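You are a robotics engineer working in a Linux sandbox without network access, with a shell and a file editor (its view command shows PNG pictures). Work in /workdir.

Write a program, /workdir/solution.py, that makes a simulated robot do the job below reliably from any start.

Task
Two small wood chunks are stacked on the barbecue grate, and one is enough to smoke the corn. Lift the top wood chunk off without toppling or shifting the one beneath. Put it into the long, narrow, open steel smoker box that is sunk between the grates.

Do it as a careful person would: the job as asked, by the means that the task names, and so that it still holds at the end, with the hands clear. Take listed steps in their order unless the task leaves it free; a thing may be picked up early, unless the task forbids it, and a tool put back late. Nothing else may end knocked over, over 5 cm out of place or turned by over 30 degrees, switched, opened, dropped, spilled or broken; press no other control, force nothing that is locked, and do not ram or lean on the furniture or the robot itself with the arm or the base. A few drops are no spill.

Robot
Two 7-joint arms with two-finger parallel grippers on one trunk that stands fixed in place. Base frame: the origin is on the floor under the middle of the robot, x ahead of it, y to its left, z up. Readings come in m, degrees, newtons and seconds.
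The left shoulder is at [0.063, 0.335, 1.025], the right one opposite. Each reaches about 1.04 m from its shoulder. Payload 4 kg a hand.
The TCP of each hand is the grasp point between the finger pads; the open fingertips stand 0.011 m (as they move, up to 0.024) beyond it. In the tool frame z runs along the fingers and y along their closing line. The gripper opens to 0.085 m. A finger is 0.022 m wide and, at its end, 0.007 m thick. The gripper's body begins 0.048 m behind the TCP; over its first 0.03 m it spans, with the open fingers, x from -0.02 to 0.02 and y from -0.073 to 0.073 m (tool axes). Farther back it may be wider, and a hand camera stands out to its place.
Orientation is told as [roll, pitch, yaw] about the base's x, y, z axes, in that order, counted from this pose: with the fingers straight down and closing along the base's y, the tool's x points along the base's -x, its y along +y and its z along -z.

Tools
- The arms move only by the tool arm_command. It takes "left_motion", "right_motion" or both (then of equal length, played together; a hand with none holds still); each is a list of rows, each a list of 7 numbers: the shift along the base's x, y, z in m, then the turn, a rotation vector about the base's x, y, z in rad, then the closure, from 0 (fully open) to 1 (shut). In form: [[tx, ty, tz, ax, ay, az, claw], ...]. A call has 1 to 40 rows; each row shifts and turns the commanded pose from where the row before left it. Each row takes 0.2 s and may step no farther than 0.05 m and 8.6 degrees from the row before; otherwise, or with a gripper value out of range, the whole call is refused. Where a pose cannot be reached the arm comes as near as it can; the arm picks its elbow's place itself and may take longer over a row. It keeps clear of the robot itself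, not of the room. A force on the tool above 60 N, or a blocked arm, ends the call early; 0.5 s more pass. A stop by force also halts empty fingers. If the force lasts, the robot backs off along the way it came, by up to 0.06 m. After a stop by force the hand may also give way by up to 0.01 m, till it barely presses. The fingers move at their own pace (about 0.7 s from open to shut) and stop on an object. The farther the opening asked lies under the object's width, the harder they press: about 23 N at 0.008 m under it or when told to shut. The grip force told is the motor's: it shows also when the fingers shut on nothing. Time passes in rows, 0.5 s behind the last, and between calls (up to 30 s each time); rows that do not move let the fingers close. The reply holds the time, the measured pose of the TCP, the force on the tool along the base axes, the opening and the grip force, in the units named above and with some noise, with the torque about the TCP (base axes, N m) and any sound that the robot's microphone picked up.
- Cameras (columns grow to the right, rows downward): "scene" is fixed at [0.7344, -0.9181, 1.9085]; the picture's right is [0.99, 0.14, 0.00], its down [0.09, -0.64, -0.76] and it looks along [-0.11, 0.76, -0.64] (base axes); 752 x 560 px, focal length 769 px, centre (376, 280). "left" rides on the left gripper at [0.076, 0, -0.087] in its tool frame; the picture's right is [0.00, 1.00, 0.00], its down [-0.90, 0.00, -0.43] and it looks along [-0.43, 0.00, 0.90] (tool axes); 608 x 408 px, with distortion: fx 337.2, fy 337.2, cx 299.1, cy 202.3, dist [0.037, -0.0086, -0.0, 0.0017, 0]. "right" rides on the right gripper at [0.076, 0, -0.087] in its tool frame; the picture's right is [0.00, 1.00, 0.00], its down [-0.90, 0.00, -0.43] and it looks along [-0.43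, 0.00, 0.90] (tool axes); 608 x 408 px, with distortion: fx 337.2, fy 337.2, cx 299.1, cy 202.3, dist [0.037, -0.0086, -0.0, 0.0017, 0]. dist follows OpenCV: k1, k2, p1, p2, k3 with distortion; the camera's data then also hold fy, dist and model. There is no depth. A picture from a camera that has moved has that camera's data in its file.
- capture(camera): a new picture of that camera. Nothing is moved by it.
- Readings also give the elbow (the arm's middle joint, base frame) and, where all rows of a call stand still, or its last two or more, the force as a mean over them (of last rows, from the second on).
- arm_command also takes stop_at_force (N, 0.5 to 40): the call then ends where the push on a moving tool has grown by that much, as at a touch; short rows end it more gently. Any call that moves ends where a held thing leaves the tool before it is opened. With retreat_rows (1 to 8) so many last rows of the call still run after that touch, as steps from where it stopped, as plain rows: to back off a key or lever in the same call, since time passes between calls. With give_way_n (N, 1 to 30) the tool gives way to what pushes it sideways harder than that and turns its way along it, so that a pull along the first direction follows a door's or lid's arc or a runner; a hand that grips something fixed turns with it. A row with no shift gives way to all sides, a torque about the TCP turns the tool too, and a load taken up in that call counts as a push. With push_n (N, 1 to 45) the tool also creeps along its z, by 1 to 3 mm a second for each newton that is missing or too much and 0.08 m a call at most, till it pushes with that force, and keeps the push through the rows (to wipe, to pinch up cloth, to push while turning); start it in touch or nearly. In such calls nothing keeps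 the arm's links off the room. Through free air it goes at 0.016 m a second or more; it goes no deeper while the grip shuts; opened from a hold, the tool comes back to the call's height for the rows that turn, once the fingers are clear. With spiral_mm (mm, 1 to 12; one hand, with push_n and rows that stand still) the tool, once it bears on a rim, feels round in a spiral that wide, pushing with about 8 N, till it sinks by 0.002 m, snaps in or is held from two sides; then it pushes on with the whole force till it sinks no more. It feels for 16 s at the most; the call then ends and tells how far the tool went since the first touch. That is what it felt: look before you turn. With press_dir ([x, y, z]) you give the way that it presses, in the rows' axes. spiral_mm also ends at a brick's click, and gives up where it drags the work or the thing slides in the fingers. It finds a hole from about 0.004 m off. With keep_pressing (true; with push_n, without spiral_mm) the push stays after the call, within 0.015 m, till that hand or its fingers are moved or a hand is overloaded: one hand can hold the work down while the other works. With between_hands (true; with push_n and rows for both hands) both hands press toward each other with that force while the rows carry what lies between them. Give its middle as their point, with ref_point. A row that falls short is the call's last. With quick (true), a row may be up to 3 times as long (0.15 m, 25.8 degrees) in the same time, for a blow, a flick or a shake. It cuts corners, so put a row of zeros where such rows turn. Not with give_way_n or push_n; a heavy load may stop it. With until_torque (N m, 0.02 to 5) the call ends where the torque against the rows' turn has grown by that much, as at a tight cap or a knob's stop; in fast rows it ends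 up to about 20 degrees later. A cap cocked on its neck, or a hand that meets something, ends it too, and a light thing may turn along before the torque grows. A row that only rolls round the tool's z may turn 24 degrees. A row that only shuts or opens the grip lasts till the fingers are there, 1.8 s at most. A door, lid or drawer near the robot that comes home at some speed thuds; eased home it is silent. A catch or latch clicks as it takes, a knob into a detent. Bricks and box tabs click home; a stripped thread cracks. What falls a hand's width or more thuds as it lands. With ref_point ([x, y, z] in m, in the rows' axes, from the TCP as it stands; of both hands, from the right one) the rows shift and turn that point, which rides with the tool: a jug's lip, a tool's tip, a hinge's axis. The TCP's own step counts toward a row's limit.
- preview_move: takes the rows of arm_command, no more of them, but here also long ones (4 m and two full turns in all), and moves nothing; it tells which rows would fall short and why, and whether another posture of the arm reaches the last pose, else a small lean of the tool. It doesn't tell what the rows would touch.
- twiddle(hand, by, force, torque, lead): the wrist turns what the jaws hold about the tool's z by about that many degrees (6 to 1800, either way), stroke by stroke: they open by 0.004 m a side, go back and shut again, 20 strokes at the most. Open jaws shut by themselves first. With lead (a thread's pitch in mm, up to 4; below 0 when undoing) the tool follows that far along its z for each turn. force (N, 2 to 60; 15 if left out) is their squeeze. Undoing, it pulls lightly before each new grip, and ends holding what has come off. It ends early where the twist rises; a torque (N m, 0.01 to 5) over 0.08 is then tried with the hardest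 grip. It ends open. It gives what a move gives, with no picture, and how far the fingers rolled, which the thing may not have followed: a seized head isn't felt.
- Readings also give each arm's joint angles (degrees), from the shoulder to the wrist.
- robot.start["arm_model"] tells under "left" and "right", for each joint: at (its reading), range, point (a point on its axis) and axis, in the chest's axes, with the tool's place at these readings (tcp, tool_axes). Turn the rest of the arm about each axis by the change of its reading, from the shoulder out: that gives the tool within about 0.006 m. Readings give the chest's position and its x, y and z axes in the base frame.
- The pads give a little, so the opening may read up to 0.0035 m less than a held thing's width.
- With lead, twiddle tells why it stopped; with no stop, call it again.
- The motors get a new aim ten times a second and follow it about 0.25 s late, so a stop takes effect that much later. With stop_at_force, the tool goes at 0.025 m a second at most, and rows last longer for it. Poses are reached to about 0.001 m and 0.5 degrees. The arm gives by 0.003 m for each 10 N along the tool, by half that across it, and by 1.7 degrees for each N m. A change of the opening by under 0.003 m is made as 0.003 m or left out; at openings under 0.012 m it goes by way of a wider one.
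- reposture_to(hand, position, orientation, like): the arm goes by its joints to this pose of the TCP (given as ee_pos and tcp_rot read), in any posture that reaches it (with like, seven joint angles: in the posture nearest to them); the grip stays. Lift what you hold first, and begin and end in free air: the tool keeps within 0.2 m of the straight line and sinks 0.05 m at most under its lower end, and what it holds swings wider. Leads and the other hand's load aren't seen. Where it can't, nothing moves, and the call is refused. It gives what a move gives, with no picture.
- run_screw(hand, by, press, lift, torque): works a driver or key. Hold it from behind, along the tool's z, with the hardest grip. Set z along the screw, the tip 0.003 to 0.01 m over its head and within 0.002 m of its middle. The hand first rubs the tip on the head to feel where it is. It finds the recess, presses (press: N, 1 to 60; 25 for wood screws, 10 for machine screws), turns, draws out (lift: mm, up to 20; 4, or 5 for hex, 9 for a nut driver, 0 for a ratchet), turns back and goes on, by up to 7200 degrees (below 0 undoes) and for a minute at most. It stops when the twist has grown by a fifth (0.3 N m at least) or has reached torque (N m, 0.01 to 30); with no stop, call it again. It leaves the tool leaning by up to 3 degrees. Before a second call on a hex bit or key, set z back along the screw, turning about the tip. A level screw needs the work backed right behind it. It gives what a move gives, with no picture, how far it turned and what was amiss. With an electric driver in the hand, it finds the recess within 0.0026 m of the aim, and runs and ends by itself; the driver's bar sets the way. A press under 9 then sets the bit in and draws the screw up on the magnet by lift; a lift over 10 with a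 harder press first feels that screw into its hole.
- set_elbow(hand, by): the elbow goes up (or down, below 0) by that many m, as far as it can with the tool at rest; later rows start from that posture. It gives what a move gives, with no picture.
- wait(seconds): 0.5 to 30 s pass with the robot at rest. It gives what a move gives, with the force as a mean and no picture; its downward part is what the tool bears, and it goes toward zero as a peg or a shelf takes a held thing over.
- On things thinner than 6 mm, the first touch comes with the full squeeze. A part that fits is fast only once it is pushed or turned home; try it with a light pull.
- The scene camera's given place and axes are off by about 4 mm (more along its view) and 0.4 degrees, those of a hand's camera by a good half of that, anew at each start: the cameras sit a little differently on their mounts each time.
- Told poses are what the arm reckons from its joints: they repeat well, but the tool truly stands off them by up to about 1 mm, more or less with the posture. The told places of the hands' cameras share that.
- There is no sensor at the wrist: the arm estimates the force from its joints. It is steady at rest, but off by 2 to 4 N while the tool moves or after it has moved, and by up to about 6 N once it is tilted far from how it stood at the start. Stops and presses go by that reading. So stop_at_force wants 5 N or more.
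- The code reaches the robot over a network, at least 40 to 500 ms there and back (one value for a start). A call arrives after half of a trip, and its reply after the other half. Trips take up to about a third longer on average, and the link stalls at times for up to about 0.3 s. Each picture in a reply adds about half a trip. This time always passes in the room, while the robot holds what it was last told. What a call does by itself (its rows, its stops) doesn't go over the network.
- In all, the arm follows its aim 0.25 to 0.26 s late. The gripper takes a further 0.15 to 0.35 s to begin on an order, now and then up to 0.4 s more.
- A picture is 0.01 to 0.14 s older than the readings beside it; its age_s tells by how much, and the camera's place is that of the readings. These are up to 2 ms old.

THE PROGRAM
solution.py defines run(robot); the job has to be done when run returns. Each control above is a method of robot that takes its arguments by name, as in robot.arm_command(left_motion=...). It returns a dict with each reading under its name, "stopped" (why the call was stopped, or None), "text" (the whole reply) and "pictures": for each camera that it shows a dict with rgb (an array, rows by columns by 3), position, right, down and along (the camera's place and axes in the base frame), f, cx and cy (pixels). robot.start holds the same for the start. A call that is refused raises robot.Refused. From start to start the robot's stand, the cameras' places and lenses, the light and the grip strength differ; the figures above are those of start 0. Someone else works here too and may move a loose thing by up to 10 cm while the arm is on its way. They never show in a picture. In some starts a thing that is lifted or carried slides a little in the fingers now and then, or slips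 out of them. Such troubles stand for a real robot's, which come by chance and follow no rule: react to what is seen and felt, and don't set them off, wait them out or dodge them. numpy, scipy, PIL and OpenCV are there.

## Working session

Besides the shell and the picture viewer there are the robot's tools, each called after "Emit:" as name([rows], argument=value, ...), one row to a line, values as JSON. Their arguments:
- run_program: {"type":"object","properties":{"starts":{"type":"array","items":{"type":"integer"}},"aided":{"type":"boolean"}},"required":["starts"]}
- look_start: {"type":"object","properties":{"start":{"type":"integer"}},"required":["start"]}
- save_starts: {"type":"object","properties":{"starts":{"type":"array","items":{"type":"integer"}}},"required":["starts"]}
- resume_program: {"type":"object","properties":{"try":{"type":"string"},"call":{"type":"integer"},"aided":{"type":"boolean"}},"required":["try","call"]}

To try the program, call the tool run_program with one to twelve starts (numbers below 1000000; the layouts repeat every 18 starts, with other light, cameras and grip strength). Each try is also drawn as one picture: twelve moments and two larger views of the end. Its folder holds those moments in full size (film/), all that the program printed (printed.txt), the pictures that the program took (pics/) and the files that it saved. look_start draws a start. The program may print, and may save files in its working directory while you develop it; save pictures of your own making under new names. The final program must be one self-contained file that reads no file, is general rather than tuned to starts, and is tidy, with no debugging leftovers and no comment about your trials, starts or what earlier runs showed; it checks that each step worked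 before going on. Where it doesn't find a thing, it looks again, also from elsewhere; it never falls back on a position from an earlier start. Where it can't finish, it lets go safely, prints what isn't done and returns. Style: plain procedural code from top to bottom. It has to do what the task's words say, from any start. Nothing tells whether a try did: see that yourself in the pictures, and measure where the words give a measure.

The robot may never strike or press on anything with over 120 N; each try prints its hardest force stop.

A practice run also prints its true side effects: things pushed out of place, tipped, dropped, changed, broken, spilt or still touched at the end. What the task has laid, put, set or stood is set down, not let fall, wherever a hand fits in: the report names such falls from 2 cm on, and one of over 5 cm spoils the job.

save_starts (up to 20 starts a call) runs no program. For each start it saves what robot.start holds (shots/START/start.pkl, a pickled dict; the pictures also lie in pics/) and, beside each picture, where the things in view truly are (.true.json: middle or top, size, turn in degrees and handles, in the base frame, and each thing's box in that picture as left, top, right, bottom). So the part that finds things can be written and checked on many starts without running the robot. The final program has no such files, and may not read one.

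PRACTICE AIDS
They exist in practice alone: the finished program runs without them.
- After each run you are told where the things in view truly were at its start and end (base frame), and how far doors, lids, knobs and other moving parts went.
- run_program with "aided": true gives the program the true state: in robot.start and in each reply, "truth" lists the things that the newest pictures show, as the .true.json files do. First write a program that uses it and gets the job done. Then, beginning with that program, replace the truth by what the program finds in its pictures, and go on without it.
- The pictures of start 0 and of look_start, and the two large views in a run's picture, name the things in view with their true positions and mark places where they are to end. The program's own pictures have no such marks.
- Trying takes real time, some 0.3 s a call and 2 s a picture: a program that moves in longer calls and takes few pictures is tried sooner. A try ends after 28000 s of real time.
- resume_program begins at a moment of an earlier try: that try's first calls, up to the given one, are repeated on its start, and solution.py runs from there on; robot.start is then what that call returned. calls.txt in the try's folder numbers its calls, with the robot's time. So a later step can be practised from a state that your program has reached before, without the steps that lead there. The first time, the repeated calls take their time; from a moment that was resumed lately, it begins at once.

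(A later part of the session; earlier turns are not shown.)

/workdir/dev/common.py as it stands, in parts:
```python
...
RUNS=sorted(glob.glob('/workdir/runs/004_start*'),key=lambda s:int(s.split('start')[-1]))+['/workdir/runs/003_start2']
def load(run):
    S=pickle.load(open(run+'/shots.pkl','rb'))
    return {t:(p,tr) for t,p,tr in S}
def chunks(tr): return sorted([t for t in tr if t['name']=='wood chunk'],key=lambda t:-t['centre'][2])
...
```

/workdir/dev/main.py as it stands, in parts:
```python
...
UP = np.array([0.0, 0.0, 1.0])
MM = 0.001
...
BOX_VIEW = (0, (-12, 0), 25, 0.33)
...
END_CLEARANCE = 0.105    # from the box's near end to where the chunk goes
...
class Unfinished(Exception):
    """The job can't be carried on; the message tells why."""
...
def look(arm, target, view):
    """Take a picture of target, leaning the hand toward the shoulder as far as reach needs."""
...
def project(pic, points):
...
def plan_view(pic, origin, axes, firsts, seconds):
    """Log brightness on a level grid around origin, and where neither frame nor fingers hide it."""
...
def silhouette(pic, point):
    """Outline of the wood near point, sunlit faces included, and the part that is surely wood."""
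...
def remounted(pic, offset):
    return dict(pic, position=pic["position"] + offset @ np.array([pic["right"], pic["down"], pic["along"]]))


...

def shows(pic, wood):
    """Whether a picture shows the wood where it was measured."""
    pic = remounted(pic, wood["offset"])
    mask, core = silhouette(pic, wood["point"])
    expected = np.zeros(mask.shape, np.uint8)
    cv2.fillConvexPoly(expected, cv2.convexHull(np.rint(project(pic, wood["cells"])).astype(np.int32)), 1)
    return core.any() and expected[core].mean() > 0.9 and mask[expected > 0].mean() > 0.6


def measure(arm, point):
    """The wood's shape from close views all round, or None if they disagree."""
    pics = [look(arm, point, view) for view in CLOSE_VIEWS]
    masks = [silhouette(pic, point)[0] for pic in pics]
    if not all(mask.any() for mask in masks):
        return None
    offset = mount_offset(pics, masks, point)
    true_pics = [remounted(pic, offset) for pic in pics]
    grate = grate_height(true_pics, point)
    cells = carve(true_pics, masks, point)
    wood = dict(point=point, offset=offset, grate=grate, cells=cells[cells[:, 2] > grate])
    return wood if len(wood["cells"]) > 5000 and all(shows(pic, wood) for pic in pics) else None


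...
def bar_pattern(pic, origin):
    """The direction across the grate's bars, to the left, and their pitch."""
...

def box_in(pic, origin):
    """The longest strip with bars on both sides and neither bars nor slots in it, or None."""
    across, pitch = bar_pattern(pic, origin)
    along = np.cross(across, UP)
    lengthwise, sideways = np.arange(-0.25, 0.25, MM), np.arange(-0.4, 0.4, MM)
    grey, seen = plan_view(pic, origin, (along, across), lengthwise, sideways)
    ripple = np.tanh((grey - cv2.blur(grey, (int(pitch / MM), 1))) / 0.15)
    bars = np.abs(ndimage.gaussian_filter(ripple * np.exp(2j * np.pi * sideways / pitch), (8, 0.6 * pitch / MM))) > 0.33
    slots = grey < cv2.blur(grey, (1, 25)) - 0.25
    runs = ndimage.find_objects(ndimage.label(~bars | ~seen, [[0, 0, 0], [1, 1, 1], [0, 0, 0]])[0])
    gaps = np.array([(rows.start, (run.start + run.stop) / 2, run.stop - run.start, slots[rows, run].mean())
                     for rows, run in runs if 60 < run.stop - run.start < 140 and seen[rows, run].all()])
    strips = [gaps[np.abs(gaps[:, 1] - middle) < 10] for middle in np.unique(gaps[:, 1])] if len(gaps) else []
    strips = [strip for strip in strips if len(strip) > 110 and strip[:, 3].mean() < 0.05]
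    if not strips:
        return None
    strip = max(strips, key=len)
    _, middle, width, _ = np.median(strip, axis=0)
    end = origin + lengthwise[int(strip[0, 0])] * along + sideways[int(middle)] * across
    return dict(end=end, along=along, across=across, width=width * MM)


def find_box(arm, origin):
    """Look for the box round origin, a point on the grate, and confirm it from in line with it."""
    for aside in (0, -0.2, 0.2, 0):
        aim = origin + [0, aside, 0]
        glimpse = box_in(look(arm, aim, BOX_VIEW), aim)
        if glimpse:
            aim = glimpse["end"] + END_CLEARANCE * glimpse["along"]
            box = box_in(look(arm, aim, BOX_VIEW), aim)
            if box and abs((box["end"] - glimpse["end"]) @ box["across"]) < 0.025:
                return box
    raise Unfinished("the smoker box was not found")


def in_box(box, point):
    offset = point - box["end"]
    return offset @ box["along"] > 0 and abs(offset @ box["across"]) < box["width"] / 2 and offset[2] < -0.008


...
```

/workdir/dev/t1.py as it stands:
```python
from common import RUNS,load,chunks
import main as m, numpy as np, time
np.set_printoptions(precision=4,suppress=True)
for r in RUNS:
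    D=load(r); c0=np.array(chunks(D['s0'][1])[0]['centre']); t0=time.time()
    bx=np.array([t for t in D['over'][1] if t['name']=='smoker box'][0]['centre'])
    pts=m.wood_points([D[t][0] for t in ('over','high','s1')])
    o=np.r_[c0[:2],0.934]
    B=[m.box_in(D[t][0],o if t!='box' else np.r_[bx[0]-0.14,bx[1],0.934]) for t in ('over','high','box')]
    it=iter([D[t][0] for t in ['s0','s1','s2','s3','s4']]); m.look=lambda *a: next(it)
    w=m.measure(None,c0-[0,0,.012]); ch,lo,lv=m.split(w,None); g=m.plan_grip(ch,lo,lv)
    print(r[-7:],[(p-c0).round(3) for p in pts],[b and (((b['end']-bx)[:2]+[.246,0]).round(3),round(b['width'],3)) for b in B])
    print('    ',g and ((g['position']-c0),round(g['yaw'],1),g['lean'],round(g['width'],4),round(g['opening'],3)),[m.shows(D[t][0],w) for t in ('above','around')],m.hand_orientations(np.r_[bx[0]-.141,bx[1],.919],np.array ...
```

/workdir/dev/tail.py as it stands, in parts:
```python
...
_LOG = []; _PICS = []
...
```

```bash
cd /workdir/dev; cat > t2.py <<'E'
from common import RUNS,load,chunks
import main as m, numpy as np, cv2
from main import *
np.set_printoptions(precision=2,suppress=True,linewidth=200)
def stats(pic,wood):
    pic = remounted(pic, wood["offset"])
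    mask, core = silhouette(pic, wood["point"])
    e = np.zeros(mask.shape, np.uint8)
    cv2.fillConvexPoly(e, cv2.convexHull(np.rint(project(pic, wood["cells"])).astype(np.int32)), 1)
    return e[core].mean(), mask[e>0].mean()
m.shows=lambda *a: True
rows=[]
for r in RUNS:
    D=load(r); c0=np.array(chunks(D['s0'][1])[0]['centre'])
    it=iter([D[t][0] for t in ['s0','s1','s2','s3','s4']]); m.look=lambda *a: next(it)
    w=m.measure(None,c0-[0,0,.012])
    S=np.array([stats(D[t][0],w) for t in ['s0','s1','s2','s3','s4','above','around']])
    sh=[np.array([stats(D[t][0],dict(w,cells=w['cells']+d))[0] for t in ('above','around')]) for d in ([.006,0,0],[-.006,0,0],[0,.006,0],[0,-.006,0])]
    print(r[-7:],S[:,0],S[:,1],np.ravel(sh))
for r in RUNS[:8]:
    D=load(r); c0=np.array(chunks(D['s0'][1])[0]['centre']); origin=np.r_[c0[:2],0.934]; pic=D['over'][0]
    across, pitch = bar_pattern(pic, origin)
    along = np.cross(across, UP)
    lengthwise, sideways = np.arange(-0.25, 0.25, MM), np.arange(-0.4, 0.4, MM)
    grey, seen = plan_view(pic, origin, (along, across), lengthwise, sideways)
    ripple = np.tanh((grey - cv2.blur(grey, (int(pitch / MM), 1))) / 0.15)
    A = np.abs(ndimage.gaussian_filter(ripple * np.exp(2j * np.pi * sideways / pitch), (8, 0.6 * pitch / MM)))
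    slots = grey < cv2.blur(grey, (1, 25)) - 0.25
    im=np.dstack([(grey-2.5)/3*255]*3)*seen[...,None]; im[(A>0.33)&seen,1]+=70; im[slots&seen]=(0,0,255)
    rows.append(im[100:450,50:500])
cv2.imwrite('/tmp/c.png',np.vstack([np.hstack(rows[:4]),np.hstack(rows[4:])]).clip(0,255).astype(np.uint8))
E
python t2.py
```

```text
_start0 [0.98 0.98 0.98 1.   0.99 1.   1.  ] [0.98 0.98 0.98 0.96 0.97 0.9  0.85] [0.85 0.9  0.92 0.9  0.93 0.91 0.91 0.88]
_start3 [0.93 0.99 0.98 1.   0.99 1.   0.99] [0.96 0.98 0.98 0.96 0.95 0.88 0.84] [0.83 0.89 0.9  0.87 0.91 0.92 0.92 0.92]
_start4 [0.99 0.97 0.97 1.   0.99 0.97 0.98] [0.98 0.98 0.98 0.95 0.97 0.89 0.83] [0.88 0.94 0.8  0.82 0.87 0.87 0.88 0.89]
_start5 [0.97 0.98 0.97 1.   0.98 0.99 0.97] [0.97 0.98 0.98 0.96 0.97 0.87 0.85] [0.89 0.93 0.84 0.82 0.93 0.86 0.93 0.91]
_start6 [0.93 0.99 0.99 1.   0.98 0.99 0.97] [0.97 0.98 0.97 0.95 0.97 0.88 0.78] [0.88 0.97 0.84 0.82 0.9  0.84 0.93 0.93]
_start7 [0.88 0.97 0.94 1.   0.99 0.99 0.98] [0.97 0.98 0.98 0.95 0.95 0.9  0.86] [0.84 0.9  0.87 0.84 0.91 0.87 0.92 0.9 ]
_start8 [0.98 0.99 1.   1.   0.99 1.   0.99] [0.97 0.97 0.97 0.93 0.96 0.89 0.84] [0.86 0.92 0.84 0.84 0.91 0.88 0.9  0.9 ]
_start9 [0.98 0.98 0.98 1.   0.99 0.97 0.97] [0.97 0.97 0.98 0.96 0.96 0.87 0.81] [0.86 0.93 0.82 0.82 0.86 0.86 0.91 0.91]
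start10 [0.96 0.98 0.98 1.   1.   0.97 0.96] [0.97 0.98 0.98 0.94 0.96 0.88 0.83] [0.87 0.92 0.79 0.79 0.86 0.83 0.89 0.89]
start11 [0.97 0.97 0.95 1.   0.97 1.   1.  ] [0.98 0.98 0.98 0.97 0.97 0.85 0.74] [0.87 0.95 0.8  0.76 0.97 0.9  0.89 0.89]
start12 [0.94 0.98 0.98 1.   0.98 0.98 0.97] [0.97 0.98 0.98 0.95 0.97 0.89 0.85] [0.86 0.9  0.81 0.82 0.89 0.86 0.9  0.9 ]
start13 [1.   0.97 0.93 1.   0.97 1.   0.98] [0.97 0.98 0.98 0.96 0.95 0.84 0.78] [0.93 0.95 0.84 0.79 0.94 0.89 0.91 0.9 ]
_start2 [0.97 0.98 0.97 1.   0.99 0.98 0.95] [0.98 0.98 0.97 0.96 0.96 0.89 0.84] [0.86 0.93 0.8  0.79 0.89 0.85 0.89 0.86]
```

View /tmp/c.png

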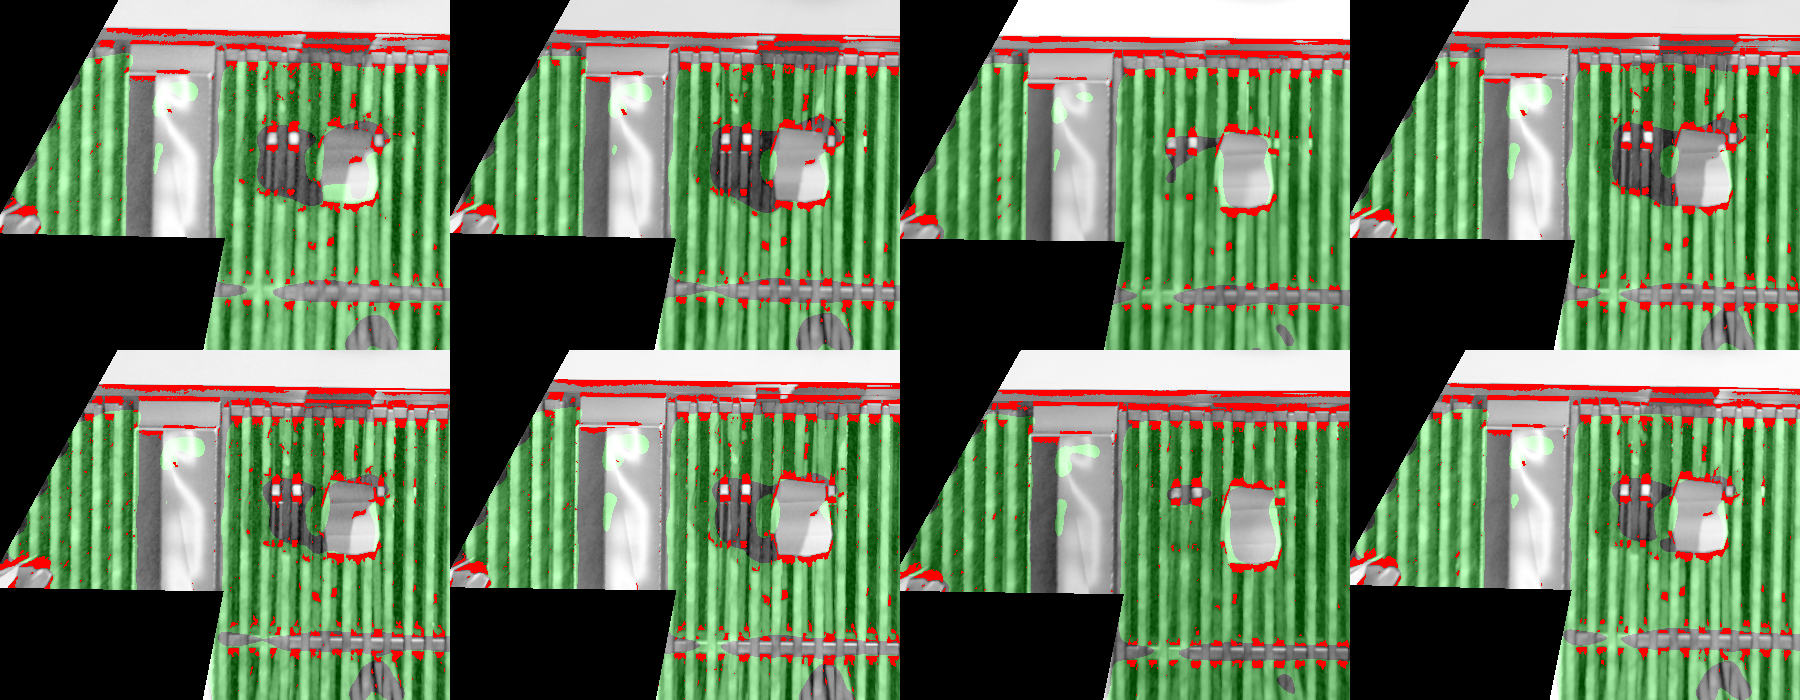

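```bash
cd /workdir/dev; python - <<'E'
s=open('main.py').read()
a=s.index('def box_in('); b=s.index('def find_box(')
s=s[:a]+'''def box_in(pic, origin):
    """A long strip with bars on both sides and neither bars nor slots in it, or None."""
    across, pitch = bar_pattern(pic, origin)
    along = np.cross(across, UP)
    lengthwise, sideways = np.arange(-0.25, 0.25, MM), np.arange(-0.4, 0.4, MM)
    grey, seen = plan_view(pic, origin, (along, across), lengthwise, sideways)
    ripple = np.tanh((grey - cv2.blur(grey, (int(pitch / MM), 1))) / 0.15)
    wave = ndimage.gaussian_filter(ripple * np.exp(2j * np.pi * sideways / pitch), (8, 0.6 * pitch / MM))
    bars = seen & (np.abs(wave) > 0.33)
    slots = grey < cv2.blur(grey, (1, 25)) - 0.25
    grate = seen & (bars.sum(1) > 0.3 * seen.sum(1))[:, None]
    barred = bars.sum(0) > 0.4 * grate.sum(0)
    for (gap,) in ndimage.find_objects(ndimage.label(~barred)[0]):
        if not 60 < gap.stop - gap.start < 140 or gap.start < 20 or gap.stop > len(sideways) - 20:
            continue
        flanks = np.r_[gap.start - 20:gap.start, gap.stop:gap.stop + 20]
        rows = np.flatnonzero(grate[:, flanks].all(1) & (bars[:, flanks].mean(1) > 0.5))
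        if len(rows) > 100 and slots[rows, gap].mean() < 0.05:
            end = origin + lengthwise[rows[0]] * along + sideways[gap].mean() * across
            return dict(end=end, along=along, across=across, width=(gap.stop - gap.start) * MM)
    return None


'''+s[b:]
s=s.replace('''def shows(pic, wood):
    """Whether a picture shows the wood where it was measured."""''','''def shows(pic, wood, share=0.9):
    """Whether that share of the wood in a picture lies where it was measured."""''')
s=s.replace('expected[core].mean() > 0.9 and','expected[core].mean() > share and')
s=s.replace('all(shows(pic, wood) for pic in pics)','all(shows(pic, wood, 0.8) for pic in pics)')
open('main.py','w').write(s)
E
python t1.py | sed 's/np.float64//g; s/array//g; s/np.True_/T/g'
```

```text
_start0 [([ 0.003, -0.002, -0.019])] [(([0.011, 0.004]), 0.084), None, None]
     (([-0.0078,  0.0017,  0.0199]), (179.9), ([-22.,   5.]), (0.045), (0.075)) [T, T] [((19.02021174496998), (91.54171109292554), ([-6., 30.]))] 3.5
_start3 [([ 0.003, -0.   , -0.023])] [(([0.013, 0.009]), 0.083), None, None]
     (([-0.0057,  0.0024,  0.0156]), (179.6), ([-22.,   4.]), (0.0447), (0.075)) [T, T] [((19.02021174496998), (91.54171109292554), ([-6., 30.]))] 3.3
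_start4 [([ 0.002, -0.003, -0.015])] [(([0.015, 0.005]), 0.087), None, None]
     (([-0.0056,  0.0006,  0.0165]), (178.3), ([-22.,   4.]), (0.0446), (0.075)) [T, T] [((7.57059440838299), (90.24774499287454), ([-1., 29.]))] 3.4
_start5 [([-0.   , -0.   , -0.018])] [(([0.012, 0.009]), 0.083), None, None]
     (([-0.0068,  0.0023,  0.016 ]), (179.6), ([-22.,   6.]), (0.0454), (0.075)) [T, T] [((29.844860923758937), (92.58891115995687), ([-10.,  30.]))] 3.2
_start6 [([ 0.001, -0.001, -0.017])] [(([0.017, 0.01 ]), 0.075), None, None]
     (([-0.0069,  0.0015,  0.0169]), (179.2), ([-22.,   5.]), (0.043), (0.073)) [T, T] [((19.02021174496998), (91.54171109292554), ([-6., 30.]))] 3.1
_start7 [([-0.   , -0.   , -0.017])] [None, None, None]
     (([-0.0086,  0.0028,  0.0202]), (178.8), ([-22.,   4.]), (0.0452), (0.075)) [T, T] [((7.57059440838299), (90.24774499287454), ([-1., 29.]))] 3.3
_start8 [([-0.002, -0.001, -0.009])] [(([0.017, 0.009]), 0.089), None, None]
     (([-0.0058,  0.0014,  0.0159]), (179.8), ([-22.,   5.]), (0.0443), (0.074)) [T, T] [((29.844860923758937), (92.58891115995687), ([-10.,  30.]))] 3.4
_start9 [([ 0.002, -0.002, -0.02 ])] [(([0.02 , 0.006]), 0.075), None, None]
     (([-0.0064,  0.0012,  0.0154]), (178.9), ([-22.,   5.]), (0.0434), (0.073)) [T, T] [((19.02021174496998), (91.54171109292554), ([-6., 30.]))] 3.4
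start10 [([-0.   , -0.001, -0.017])] [(([0.014, 0.01 ]), 0.079), None, None]
     (([-0.006 ,  0.0027,  0.013 ]), (178.6), ([-22.,   5.]), (0.0443), (0.074)) [T, T] [((7.57059440838299), (90.24774499287454), ([-1., 29.]))] 3.2
start11 [([ 0.   , -0.001, -0.017])] [(([0.015, 0.008]), 0.082), None, None]
     (([-0.0074,  0.0016,  0.016 ]), (179.4), ([-22.,   4.]), (0.0435), (0.074)) [T, T] [((29.844860923758937), (92.58891115995687), ([-10.,  30.]))] 3.4
start12 [([ 0.003, -0.002, -0.021])] [(([0.01 , 0.007]), 0.087), None, None]
     (([-0.0068,  0.0007,  0.0175]), (178.5), ([-22.,   5.]), (0.0444), (0.074)) [T, T] [((7.57059440838299), (90.24774499287454), ([-1., 29.]))] 3.0
start13 [([-0.001, -0.   , -0.014])] [(([0.016, 0.009]), 0.083), None, None]
     (([-0.0074,  0.0037,  0.0184]), (180.3), ([-22.,   5.]), (0.0443), (0.074)) [T, T] [((29.844860923758937), (92.58891115995687), ([-10.,  30.]))] 2.9
_start2 [([-0.001, -0.002, -0.016])] [(([0.013, 0.01 ]), 0.085), None, None]
     (([-0.0084,  0.0007,  0.0166]), (178.5), ([-22.,   5.]), (0.0445), (0.075)) [T, T] [((29.844860923758937), (92.58891115995687), ([-10.,  30.]))] 3.3
```

```bash
cd /workdir/dev; cat > t3.py <<'E'
from common import RUNS,load,chunks
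import main as m, numpy as np, cv2
from main import *
def dbg(pic,origin):
    across, pitch = bar_pattern(pic, origin)
    along = np.cross(across, UP)
    lengthwise, sideways = np.arange(-0.25, 0.25, MM), np.arange(-0.4, 0.4, MM)
    grey, seen = plan_view(pic, origin, (along, across), lengthwise, sideways)
    ripple = np.tanh((grey - cv2.blur(grey, (int(pitch / MM), 1))) / 0.15)
    wave = ndimage.gaussian_filter(ripple * np.exp(2j * np.pi * sideways / pitch), (8, 0.6 * pitch / MM))
    bars = seen & (np.abs(wave) > 0.33)
    slots = grey < cv2.blur(grey, (1, 25)) - 0.25
    im=np.dstack([(grey-2.5)/3*255]*3)*seen[...,None]; im[bars,1]+=70; im[slots&seen]=(0,0,255)
    return im[100:450,50:600]
if __name__=='__main__':
    rows=[]
    for r in [RUNS[i] for i in (0,1,5)]:
        D=load(r); c0=np.array(chunks(D['s0'][1])[0]['centre']); origin=np.r_[c0[:2],0.934]
        rows.append(np.hstack([dbg(D[t][0],origin) for t in ('over','high','box')]))
    cv2.imwrite('/tmp/c.png',np.vstack(rows).clip(0,255).astype(np.uint8))
E
python t3.py
```

```text
(no output)
```

View /tmp/c.png

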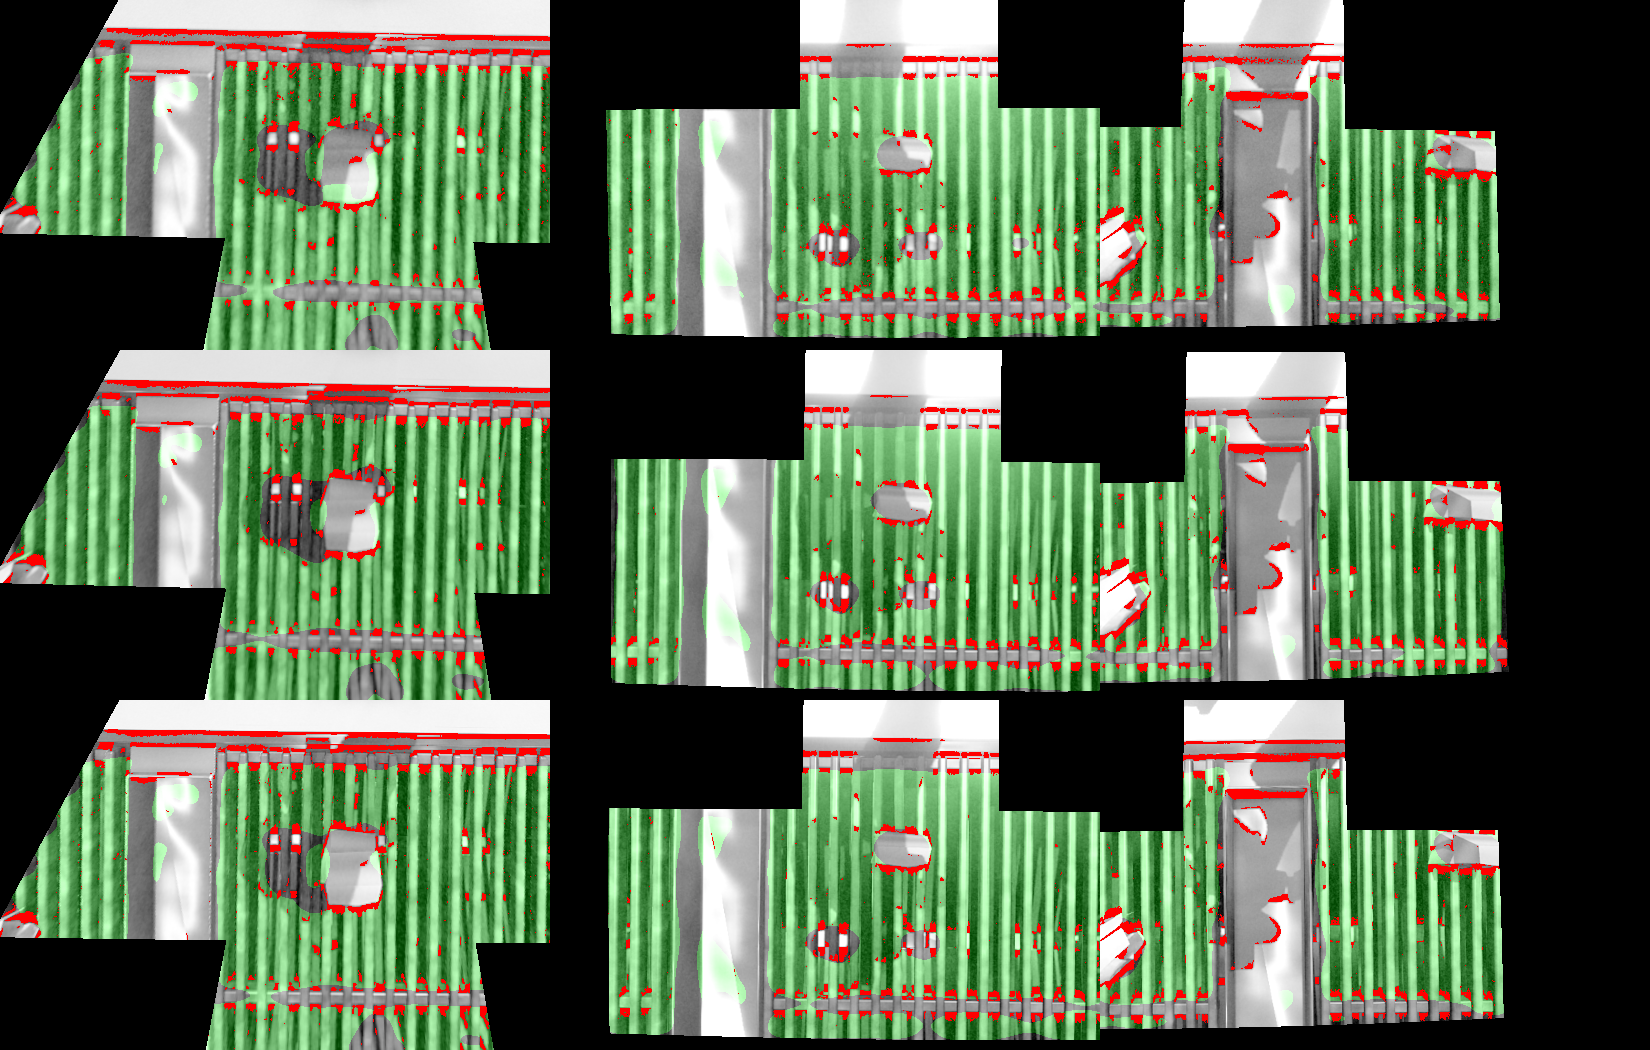

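```bash
cd /workdir/dev; python - <<'E'
s=open('main.py').read()
s=s.replace('''    bars = seen & (np.abs(wave) > 0.33)
''','''    bars = seen & ndimage.binary_opening((np.abs(wave) > 0.33) | ~seen, np.ones((1, int(2 * pitch / MM))))
''')
s=s.replace("slots[rows, gap].mean() < 0.05","slots[rows, gap].mean() < 0.1")
open('main.py','w').write(s)
E
python t1.py | sed 's/np.float64//g; s/array//g; s/np.True_/T/g' | grep start
cat > extra.py <<'E'
_dj = do_job
def do_job(arm):
    r = _dj(arm)
    for y in (0.3, 0.45, -0.15, -0.25):
        _LOG.append(f'extra {y}'); look(arm, np.array([r[0][0], y, 0.934]), BOX_VIEW)
    return r
E
cat main.py tail.py extra.py > ../solution.py
```

```text
_start0 [([ 0.003, -0.002, -0.019])] [(([0.012, 0.004]), 0.084), (([0.052, 0.009]), 0.093), None]
_start3 [([ 0.003, -0.   , -0.023])] [(([0.014, 0.009]), 0.083), (([0.055, 0.012]), 0.09), None]
_start4 [([ 0.002, -0.003, -0.015])] [(([0.015, 0.005]), 0.087), (([0.053, 0.015]), 0.089), None]
_start5 [([-0.   , -0.   , -0.018])] [(([0.012, 0.009]), 0.083), (([0.053, 0.009]), 0.092), None]
_start6 [([ 0.001, -0.001, -0.017])] [(([0.017, 0.01 ]), 0.075), (([0.052, 0.012]), 0.089), None]
_start7 [([-0.   , -0.   , -0.017])] [(([0.01 , 0.006]), 0.087), (([0.054, 0.008]), 0.091), None]
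_start8 [([-0.002, -0.001, -0.009])] [(([0.017, 0.009]), 0.089), (([0.055, 0.009]), 0.087), None]
_start9 [([ 0.002, -0.002, -0.02 ])] [(([0.02 , 0.006]), 0.075), (([0.054, 0.012]), 0.088), None]
start10 [([-0.   , -0.001, -0.017])] [(([0.014, 0.01 ]), 0.079), (([0.054, 0.014]), 0.089), None]
start11 [([ 0.   , -0.001, -0.017])] [(([0.016, 0.008]), 0.082), (([0.053, 0.011]), 0.09), None]
start12 [([ 0.003, -0.002, -0.021])] [(([0.011, 0.007]), 0.087), (([0.053, 0.009]), 0.091), None]
start13 [([-0.001, -0.   , -0.014])] [(([0.016, 0.009]), 0.083), (([0.055, 0.011]), 0.091), None]
_start2 [([-0.001, -0.002, -0.016])] [(([0.013, 0.01 ]), 0.085), (([0.053, 0.008]), 0.089), None]
```

Emit:
run_program(starts=[18,19,20])

```text
start 18: the program ran to its end; ended at 26 s after 22 calls; force stops 0; side effects: none; picture: runs/005_start18/film.png
truly, at the start (base frame, m): wood chunk middle [0.73, 0.141, 0.973], turned -91.0 degrees; smoker box middle [0.883, -0.044, 0.903], turned -90.0 degrees; wood chunk middle [0.729, 0.138, 0.949], turned -90.0 degrees; left igniter button middle [0.541, 0.16, 0.822], slid to -0.0 (shut 0.0, open 0.005); smoker knob middle [0.527, 0.223, 0.762], turned to 0.0 degrees (shut 0.0, open 180.0); second burner knob middle [0.527, 0.338, 0.762], turned to 0.0 degrees (shut 0.0, open 180.0)
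truly, at the end (base frame, m): wood chunk middle [0.73, 0.141, 0.973], turned -91.0 degrees; smoker box middle [0.883, -0.044, 0.903], turned -90.0 degrees; wood chunk middle [0.729, 0.138, 0.949], turned -90.0 degrees; corn cob middle [0.719, -0.343, 0.96], turned -78.0 degrees; grill grate middle [0.883, -0.216, 0.925], turned -90.0 degrees; corn cob middle [0.869, -0.275, 0.959], turned -58.0 degrees; grill grate middle [0.884, 0.18, 0.925], turned -90.0 degrees; left igniter button middle [0.541, 0.16, 0.822], slid to -0.0 (shut 0.0, open 0.005); third burner knob middle [0.527, -0.092, 0.762], turned to 0.0 degrees (shut 0.0, open 180.0); corn cob middle [0.808, -0.376, 0.96], turned -76.0 degrees
truly, parts that move: left igniter button slides from 0 (shut) to 5 (open) mm: -0 at the start, -0 to -0 on the way, -0 at the end; smoker knob turns from 0 (shut) to 180 (open) degrees: 0 at the start, 0 to 0 on the way, 0 at the end; second burner knob turns from 0 (shut) to 180 (open) degrees: 0 at the start, 0 to 0 on the way, 0 at the end; third burner knob turns from 0 (shut) to 180 (open) degrees: 0 at the start, 0 to 0 on the way, 0 at the end; fourth burner knob turns from 0 (shut) to 180 (open) degrees: 0 at the start, 0 to 0 on the way, 0 at the end; first burner knob turns from 0 (shut) to 180 (open) degrees: 0 at the start, 0 to 0 on the way, 0 at the end; left rear burner knob turns from 0 (shut) to 180 (open) degrees: 0 at the start, 0 to 0 on the way, 0 at the end
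Not done: the top chunk is not known to be in the smoker box, as the smoker box was not found.

start 19: the program ran to its end; ended at 22 s after 18 calls; force stops 0; side effects: none; picture: runs/005_start19/film.png
truly, at the start (base frame, m): wood chunk middle [0.68, 0.091, 0.973], turned -91.0 degrees; smoker box middle [0.833, -0.094, 0.903], turned -90.0 degrees; wood chunk middle [0.679, 0.088, 0.949], turned -90.0 degrees; left igniter button middle [0.491, 0.11, 0.822], slid to -0.0 (shut 0.0, open 0.005); smoker knob middle [0.477, 0.173, 0.762], turned to 0.0 degrees (shut 0.0, open 180.0); second burner knob middle [0.477, 0.288, 0.762], turned to 0.0 degrees (shut 0.0, open 180.0)
truly, at the end (base frame, m): wood chunk middle [0.68, 0.091, 0.973], turned -91.0 degrees; smoker box middle [0.833, -0.094, 0.903], turned -90.0 degrees; wood chunk middle [0.679, 0.088, 0.949], turned -90.0 degrees; grill grate middle [0.834, 0.13, 0.925], turned -90.0 degrees; left igniter button middle [0.491, 0.11, 0.822], slid to -0.0 (shut 0.0, open 0.005)
truly, parts that move: left igniter button slides from 0 (shut) to 5 (open) mm: -0 at the start, -0 to -0 on the way, -0 at the end; smoker knob turns from 0 (shut) to 180 (open) degrees: 0 at the start, 0 to 0 on the way, 0 at the end; second burner knob turns from 0 (shut) to 180 (open) degrees: 0 at the start, 0 to 0 on the way, 0 at the end; third burner knob turns from 0 (shut) to 180 (open) degrees: 0 at the start, 0 to 0 on the way, 0 at the end; fourth burner knob turns from 0 (shut) to 180 (open) degrees: 0 at the start, 0 to 0 on the way, 0 at the end; first burner knob turns from 0 (shut) to 180 (open) degrees: 0 at the start, 0 to 0 on the way, 0 at the end; left rear burner knob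 turns from 0 (shut) to 180 (open) degrees: 0 at the start, 0 to 0 on the way, 0 at the end
Not done: the top chunk is not known to be in the smoker box, as the smoker box was not found.

start 20: the program ran to its end; ended at 23 s after 18 calls; force stops 0; side effects: none; picture: runs/005_start20/film.png
truly, at the start (base frame, m): wood chunk middle [0.73, 0.091, 0.973], turned -91.0 degrees; smoker box middle [0.883, -0.094, 0.903], turned -90.0 degrees; wood chunk middle [0.729, 0.088, 0.949], turned -90.0 degrees; left igniter button middle [0.541, 0.11, 0.822], slid to -0.0 (shut 0.0, open 0.005); smoker knob middle [0.527, 0.173, 0.762], turned to 0.0 degrees (shut 0.0, open 180.0); second burner knob middle [0.527, 0.288, 0.762], turned to 0.0 degrees (shut 0.0, open 180.0)
truly, at the end (base frame, m): wood chunk middle [0.73, 0.091, 0.973], turned -91.0 degrees; smoker box middle [0.883, -0.094, 0.903], turned -90.0 degrees; wood chunk middle [0.729, 0.088, 0.949], turned -90.0 degrees; grill grate middle [0.884, 0.13, 0.925], turned -90.0 degrees; left igniter button middle [0.541, 0.11, 0.822], slid to -0.0 (shut 0.0, open 0.005)
truly, parts that move: left igniter button slides from 0 (shut) to 5 (open) mm: -0 at the start, -0 to -0 on the way, -0 at the end; smoker knob turns from 0 (shut) to 180 (open) degrees: 0 at the start, 0 to 0 on the way, 0 at the end; second burner knob turns from 0 (shut) to 180 (open) degrees: 0 at the start, 0 to 0 on the way, 0 at the end; third burner knob turns from 0 (shut) to 180 (open) degrees: 0 at the start, 0 to 0 on the way, 0 at the end; fourth burner knob turns from 0 (shut) to 180 (open) degrees: 0 at the start, 0 to 0 on the way, 0 at the end; first burner knob turns from 0 (shut) to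 180 (open) degrees: 0 at the start, 0 to 0 on the way, 0 at the end
Not done: the top chunk is not known to be in the smoker box, as the smoker box was not found.
```

```bash
cd /workdir/dev; grep -v '^  t' ../runs/005_start18/log.txt; grep -v '^  t' ../runs/005_start19/log.txt; cat > t4.py <<'E'
import pickle,sys
from t3 import *
rows=[]
for n,x in ((18,.73),(19,.68)):
    P=pickle.load(open(f'../runs/005_start{n}/pics.pkl','rb'))
    rows.append(np.hstack([cv2.resize(p['rgb'][...,::-1],(456,306)) for p in P[:4]]))
    rows.append(np.hstack([cv2.resize(dbg(p,np.array([x,(p['position']+p['along']*.33)[1]+.1,.934])),(456,306)) for p in P[3:7]]))
cv2.imwrite('/tmp/c.png',np.vstack(rows).clip(0,255).astype(np.uint8))
E
python t4.py
```

```text
pic 0
pic 1
pic 2
wood_points -> ([0.73, 0.1413, 0.9547])
grate_height -> 0.9307
pic 3
box_in -> {end=[0.65, -0.0362, 0.9307] along=[1.0, 0.0, 0.0] across=[0.0, 1.0, 0.0] width=0.084}
pic 4
box_in -> None
pic 5
box_in -> None
pic 6
box_in -> None
pic 7
box_in -> {end=[0.6559, -0.0375, 0.9307] along=[0.9999, 0.0105, -0.0] across=[-0.0105, 0.9999, 0.0] width=0.085}
pic 8
box_in -> None
pic 0
pic 1
pic 2
wood_points -> ([0.6827, 0.0849, 0.9477])
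grate_height -> 0.9337
pic 3
box_in -> None
pic 4
box_in -> None
pic 5
box_in -> None
pic 6
box_in -> None
```

View /tmp/c.png

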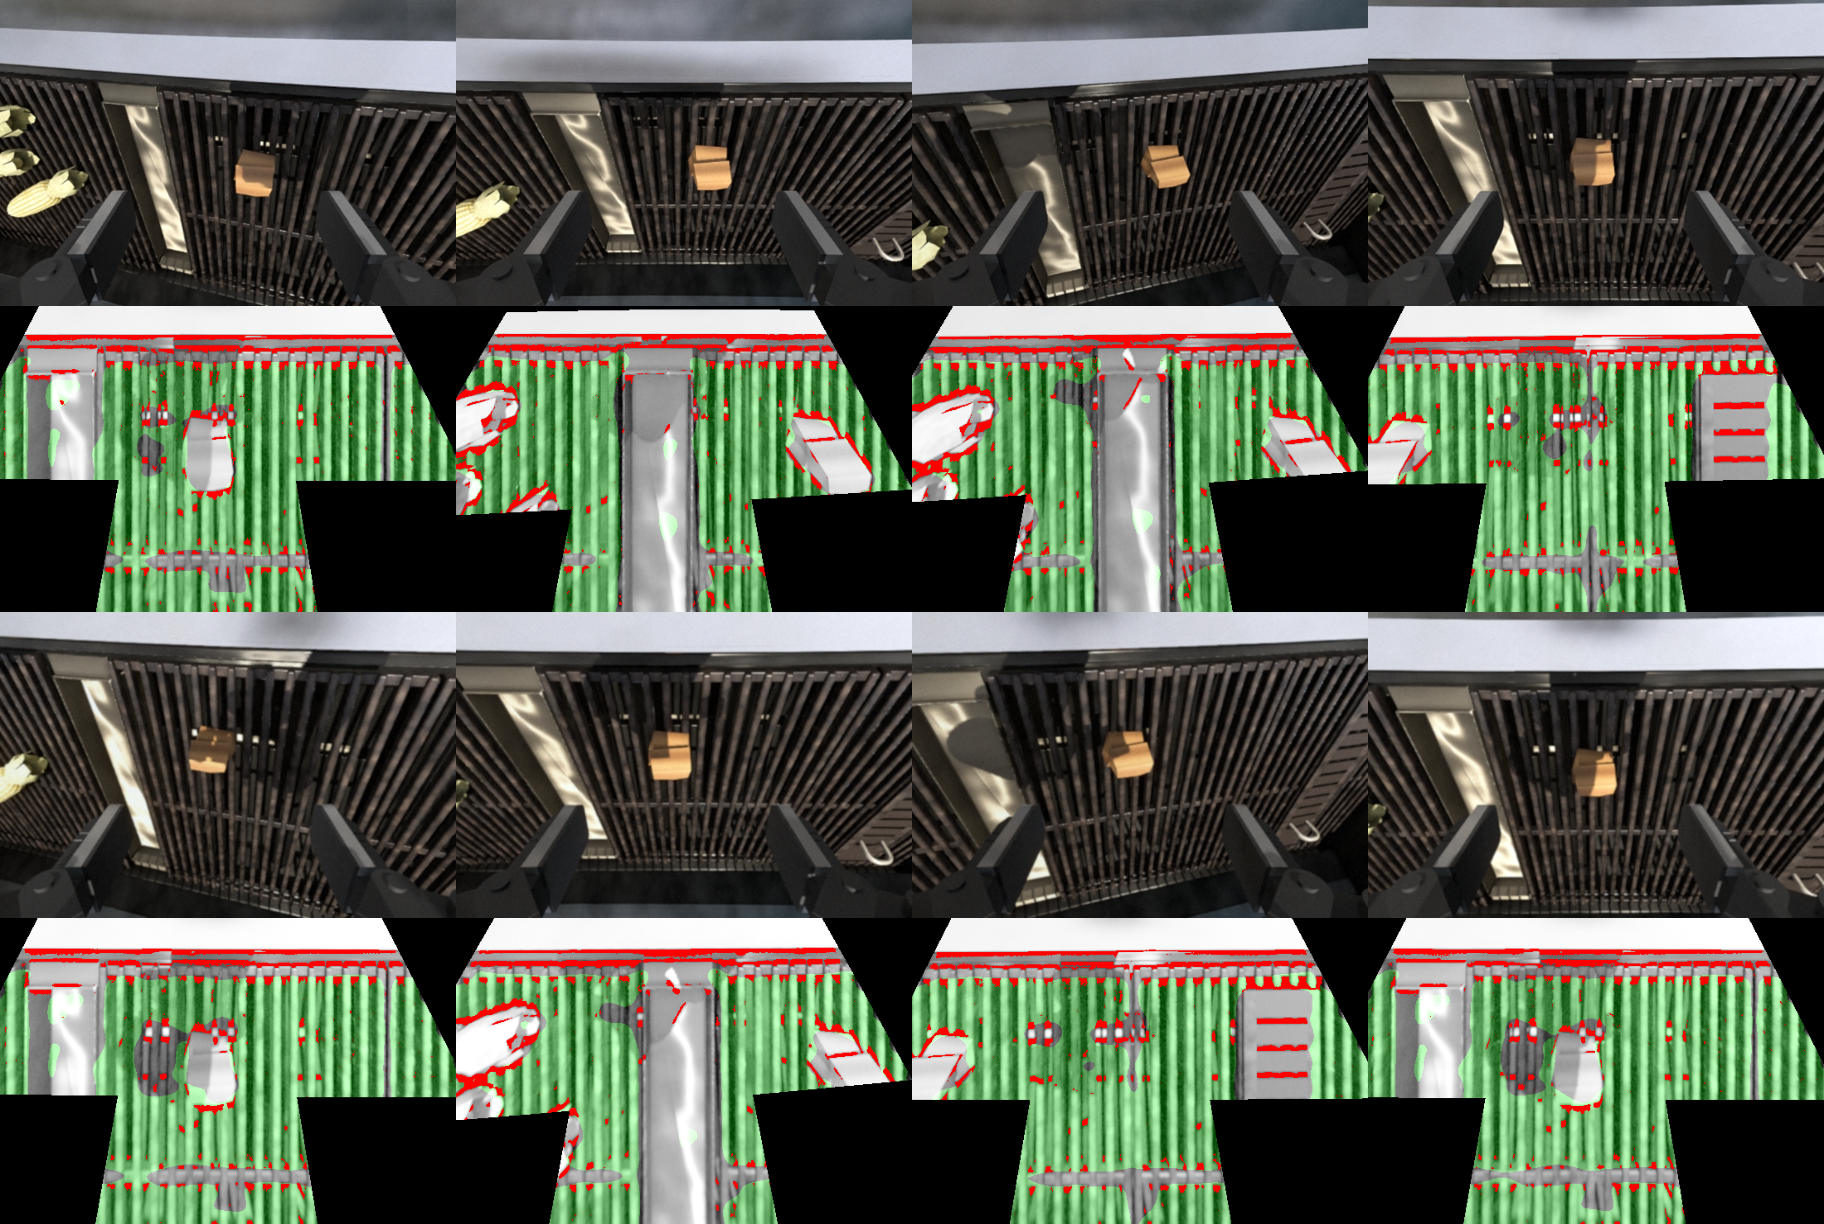

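```bash
cd /workdir/dev; python - <<'E'
s=open('main.py').read()
a=s.index('def box_in('); b=s.index('def in_box(')
s=s[:a]+'''def box_in(pic, origin, across, pitch):
    """A long strip with bars on both sides and neither bars nor slots in it, or None."""
    along = np.cross(across, UP)
    lengthwise, sideways = np.arange(-0.25, 0.25, MM), np.arange(-0.4, 0.4, MM)
    grey, seen = plan_view(pic, origin, (along, across), lengthwise, sideways)
    grey = np.minimum(grey, np.median(grey[seen]) + 0.3)  # flattens the reflections on the steel
    ripple = np.tanh((grey - cv2.blur(grey, (int(pitch / MM), 1))) / 0.15)
    wave = ndimage.gaussian_filter(ripple * np.exp(2j * np.pi * sideways / pitch), (8, 0.6 * pitch / MM))
    bars = seen & ndimage.binary_opening((np.abs(wave) > 0.33) | ~seen, np.ones((1, int(2 * pitch / MM))))
    slots = grey < cv2.blur(grey, (1, 25)) - 0.25
    grate = seen & (bars.sum(1) > 0.3 * seen.sum(1))[:, None]
    barred = bars.sum(0) > 0.4 * grate.sum(0)
    for (gap,) in ndimage.find_objects(ndimage.label(~barred)[0]):
        if not 60 < gap.stop - gap.start < 140 or gap.start < 20 or gap.stop > len(sideways) - 20:
            continue
        flanks = np.r_[gap.start - 20:gap.start, gap.stop:gap.stop + 20]
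        rows = np.flatnonzero(grate[:, flanks].all(1) & (bars[:, flanks].mean(1) > 0.5))
        if len(rows) > 100 and slots[rows, gap].mean() < 0.04:
            end = origin + lengthwise[rows[0]] * along + sideways[gap].mean() * across
            return dict(end=end, along=along, across=across, width=(gap.stop - gap.start) * MM)
    return None


def find_box(arm, origin):
    """Look for the box round origin, a point on the grate's bars, and confirm it from in line with it."""
    pattern = bar_pattern(look(arm, origin, BOX_VIEW), origin)
    for aside in (0, -0.2, 0.2, -0.1, 0.1):
        aim = origin + aside * pattern[0]
        glimpse = box_in(look(arm, aim, BOX_VIEW), aim, *pattern)
        if glimpse:
            aim = glimpse["end"] + END_CLEARANCE * glimpse["along"]
            box = box_in(look(arm, aim, BOX_VIEW), aim, *pattern)
            if box and abs((box["end"] - glimpse["end"]) @ box["across"]) < 0.025:
                return box
    raise Unfinished("the smoker box was not found")


'''+s[b:]
open('main.py','w').write(s)
E
cat > t5.py <<'E'
import pickle,numpy as np
from common import RUNS,load,chunks
src=open('main.py').read().replace("        if len(rows) > 100 and slots","        print('<y%.3f w%d n%d s%.3f>'%(origin[1]+sideways[gap].mean(),gap.stop-gap.start,len(rows),slots[rows,gap].mean() if len(rows) else -1),end='')\n        if len(rows) > 100 and slots")
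exec(src)
for n,c in ((18,(.73,.141)),(19,(.68,.091)),(20,(.73,.091))):
    P=pickle.load(open(f'../runs/005_start{n}/pics.pkl','rb')); o=np.r_[c,.932]
    print(n,'patterns',[(round(bar_pattern(p,o)[0][0],3),round(bar_pattern(p,o)[1],4)) for p in P[:4]],'on box',bar_pattern(P[4],o-[0,.18,0]))
    pat=bar_pattern(P[3],o)
    for i,p in enumerate(P):
        aim=p['position']+p['along']*(p['position'][2]-.932)/-p['along'][2]
        b=box_in(p,aim,*pat); print('  ',i,aim[:2].round(2),b and (b['end'][:2]-o[:2]+[.093,.185]).round(3))
for r in RUNS:
    D=load(r); o=np.r_[chunks(D['s0'][1])[0]['centre'][:2],.934]; pat=bar_pattern(D['over'][0],o)
    for t in ('over','high','box'):
        b=box_in(D[t][0],o,*pat); print(b and (b['end'][:2]-o[:2]+[.093,.185]).round(3),end=' ')
    print()
E
python t5.py | sed 's/np.float64//g'
```

```text
18 patterns [((0.0), (0.0218)), ((0.01), (0.0211)), ((0.0), (0.0213)), ((0.0), (0.0213))] on box (array([0.0067566 , 0.99997717, 0.        ]), (0.013837521973976355))
<y-0.032 w89 n159 s0.007>   0 [0.72 0.09] [0.01  0.012]
<y-0.034 w85 n139 s0.006>   1 [0.72 0.1 ] [0.013 0.01 ]
   2 [0.72 0.1 ] None
<y-0.033 w88 n111 s0.007>   3 [0.73 0.14] [0.012 0.011]
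<y-0.042 w95 n320 s0.008>   4 [ 0.75 -0.04] [0.009 0.002]
<y-0.042 w101 n280 s0.008>   5 [ 0.73 -0.06] [0.01  0.002]
<y0.528 w92 n90 s0.084>   6 [0.73 0.34] None
<y-0.033 w88 n107 s0.007>   7 [0.73 0.14] [0.018 0.011]
<y-0.041 w93 n310 s0.008>   8 [ 0.77 -0.04] [0.009 0.003]
19 patterns [((-0.011), (0.0216)), ((0.0), (0.0213)), ((0.01), (0.0211)), ((-0.021), (0.0211))] on box (array([0., 1., 0.]), (0.014027397260273973))
<y-0.088 w80 n197 s0.001>   0 [0.72 0.1 ] [0.019 0.003]
<y-0.089 w85 n143 s0.000>   1 [0.72 0.1 ] [0.044 0.003]
<y-0.093 w101 n0 s-1.000>   2 [0.72 0.1 ] None
<y-0.090 w84 n74 s0.000>   3 [0.69 0.08] None
<y-0.098 w101 n276 s0.008>   4 [ 0.69 -0.12] [ 0.014 -0.006]
<y0.475 w92 n107 s0.083>   5 [0.69 0.29] None
<y-0.090 w84 n72 s0.000>   6 [0.69 0.09] None
20 patterns [((-0.011), (0.0216)), ((0.0), (0.0213)), ((0.01), (0.0211)), ((-0.021), (0.0211))] on box (array([0., 1., 0.]), (0.013931972789115647))
<y-0.085 w86 n163 s0.009>   0 [0.72 0.09] [0.015 0.007]
<y-0.085 w86 n128 s0.008>   1 [0.72 0.1 ] [0.025 0.008]
<y-0.098 w104 n0 s-1.000>   2 [0.72 0.1 ] None
<y-0.086 w86 n88 s0.000>   3 [0.74 0.09] None
<y-0.095 w102 n281 s0.007>   4 [ 0.74 -0.11] [ 0.048 -0.002]
<y0.476 w92 n119 s0.143>   5 [0.74 0.29] None
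<y-0.086 w86 n88 s0.000>   6 [0.73 0.09] None
<y-0.037 w86 n149 s0.003>[0.012 0.005] <y-0.036 w90 n199 s0.000>[0.053 0.007] <y-0.041 w98 n220 s0.028>[0.02  0.001] 
<y-0.031 w83 n144 s0.003>[0.014 0.011] <y-0.033 w87 n204 s0.000>[0.056 0.01 ] <y-0.039 w96 n218 s0.027>[0.022 0.003] 
<y-0.088 w87 n170 s0.004>[0.015 0.005] <y-0.079 w88 n198 s0.000>[0.054 0.014] <y-0.090 w92 n233 s0.031>[0.018 0.003] 
<y-0.082 w85 n160 s0.004>[0.011 0.011] <y-0.086 w88 n197 s0.000>[0.053 0.007] <y-0.094 w98 n205 s0.025>[ 0.02  -0.001] 
<y-0.029 w81 n165 s0.003>[0.015 0.014] <y-0.032 w86 n202 s0.000>[0.053 0.011] <y-0.043 w93 n219 s0.026>[0.025 0.   ] 
<y-0.085 w88 n174 s0.003>[0.01  0.008] <y-0.087 w89 n199 s0.000>[0.054 0.007] <y-0.092 w97 n227 s0.037>[0.013 0.001] 
<y-0.083 w88 n170 s0.006>[0.018 0.01 ] <y-0.085 w87 n197 s0.000>[0.056 0.009] <y-0.097 w87 n238 s0.024>[ 0.015 -0.004] 
<y-0.031 w82 n170 s0.004>[0.014 0.011] <y-0.032 w86 n207 s0.000>[0.054 0.011] <y-0.043 w92 n219 s0.026>[ 0.028 -0.001] 
<y-0.079 w85 n171 s0.004>[0.012 0.014] <y-0.080 w86 n202 s0.000>[0.054 0.013] <y-0.093 w90 n229 s0.030>[ 0.019 -0.   ] 
<y-0.082 w84 n139 s0.004>[0.016 0.01 ] <y-0.084 w88 n206 s0.000>[0.055 0.009] <y-0.094 w101 n176 s0.024>[ 0.023 -0.001] 
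<y-0.085 w87 n172 s0.003>[0.01  0.008] <y-0.086 w89 n204 s0.000>[0.053 0.008] <y-0.093 w94 n219 s0.031>[ 0.02 -0.  ] 
<y-0.081 w84 n143 s0.003>[0.016 0.011] <y-0.084 w89 n198 s0.000>[0.056 0.009] <y-0.092 w99 n205 s0.023>[0.023 0.001] 
<y-0.080 w87 n172 s0.006>[0.012 0.012] <y-0.086 w87 n212 s0.000>[0.054 0.007] <y-0.095 w94 n236 s0.024>[ 0.02  -0.003] 
```

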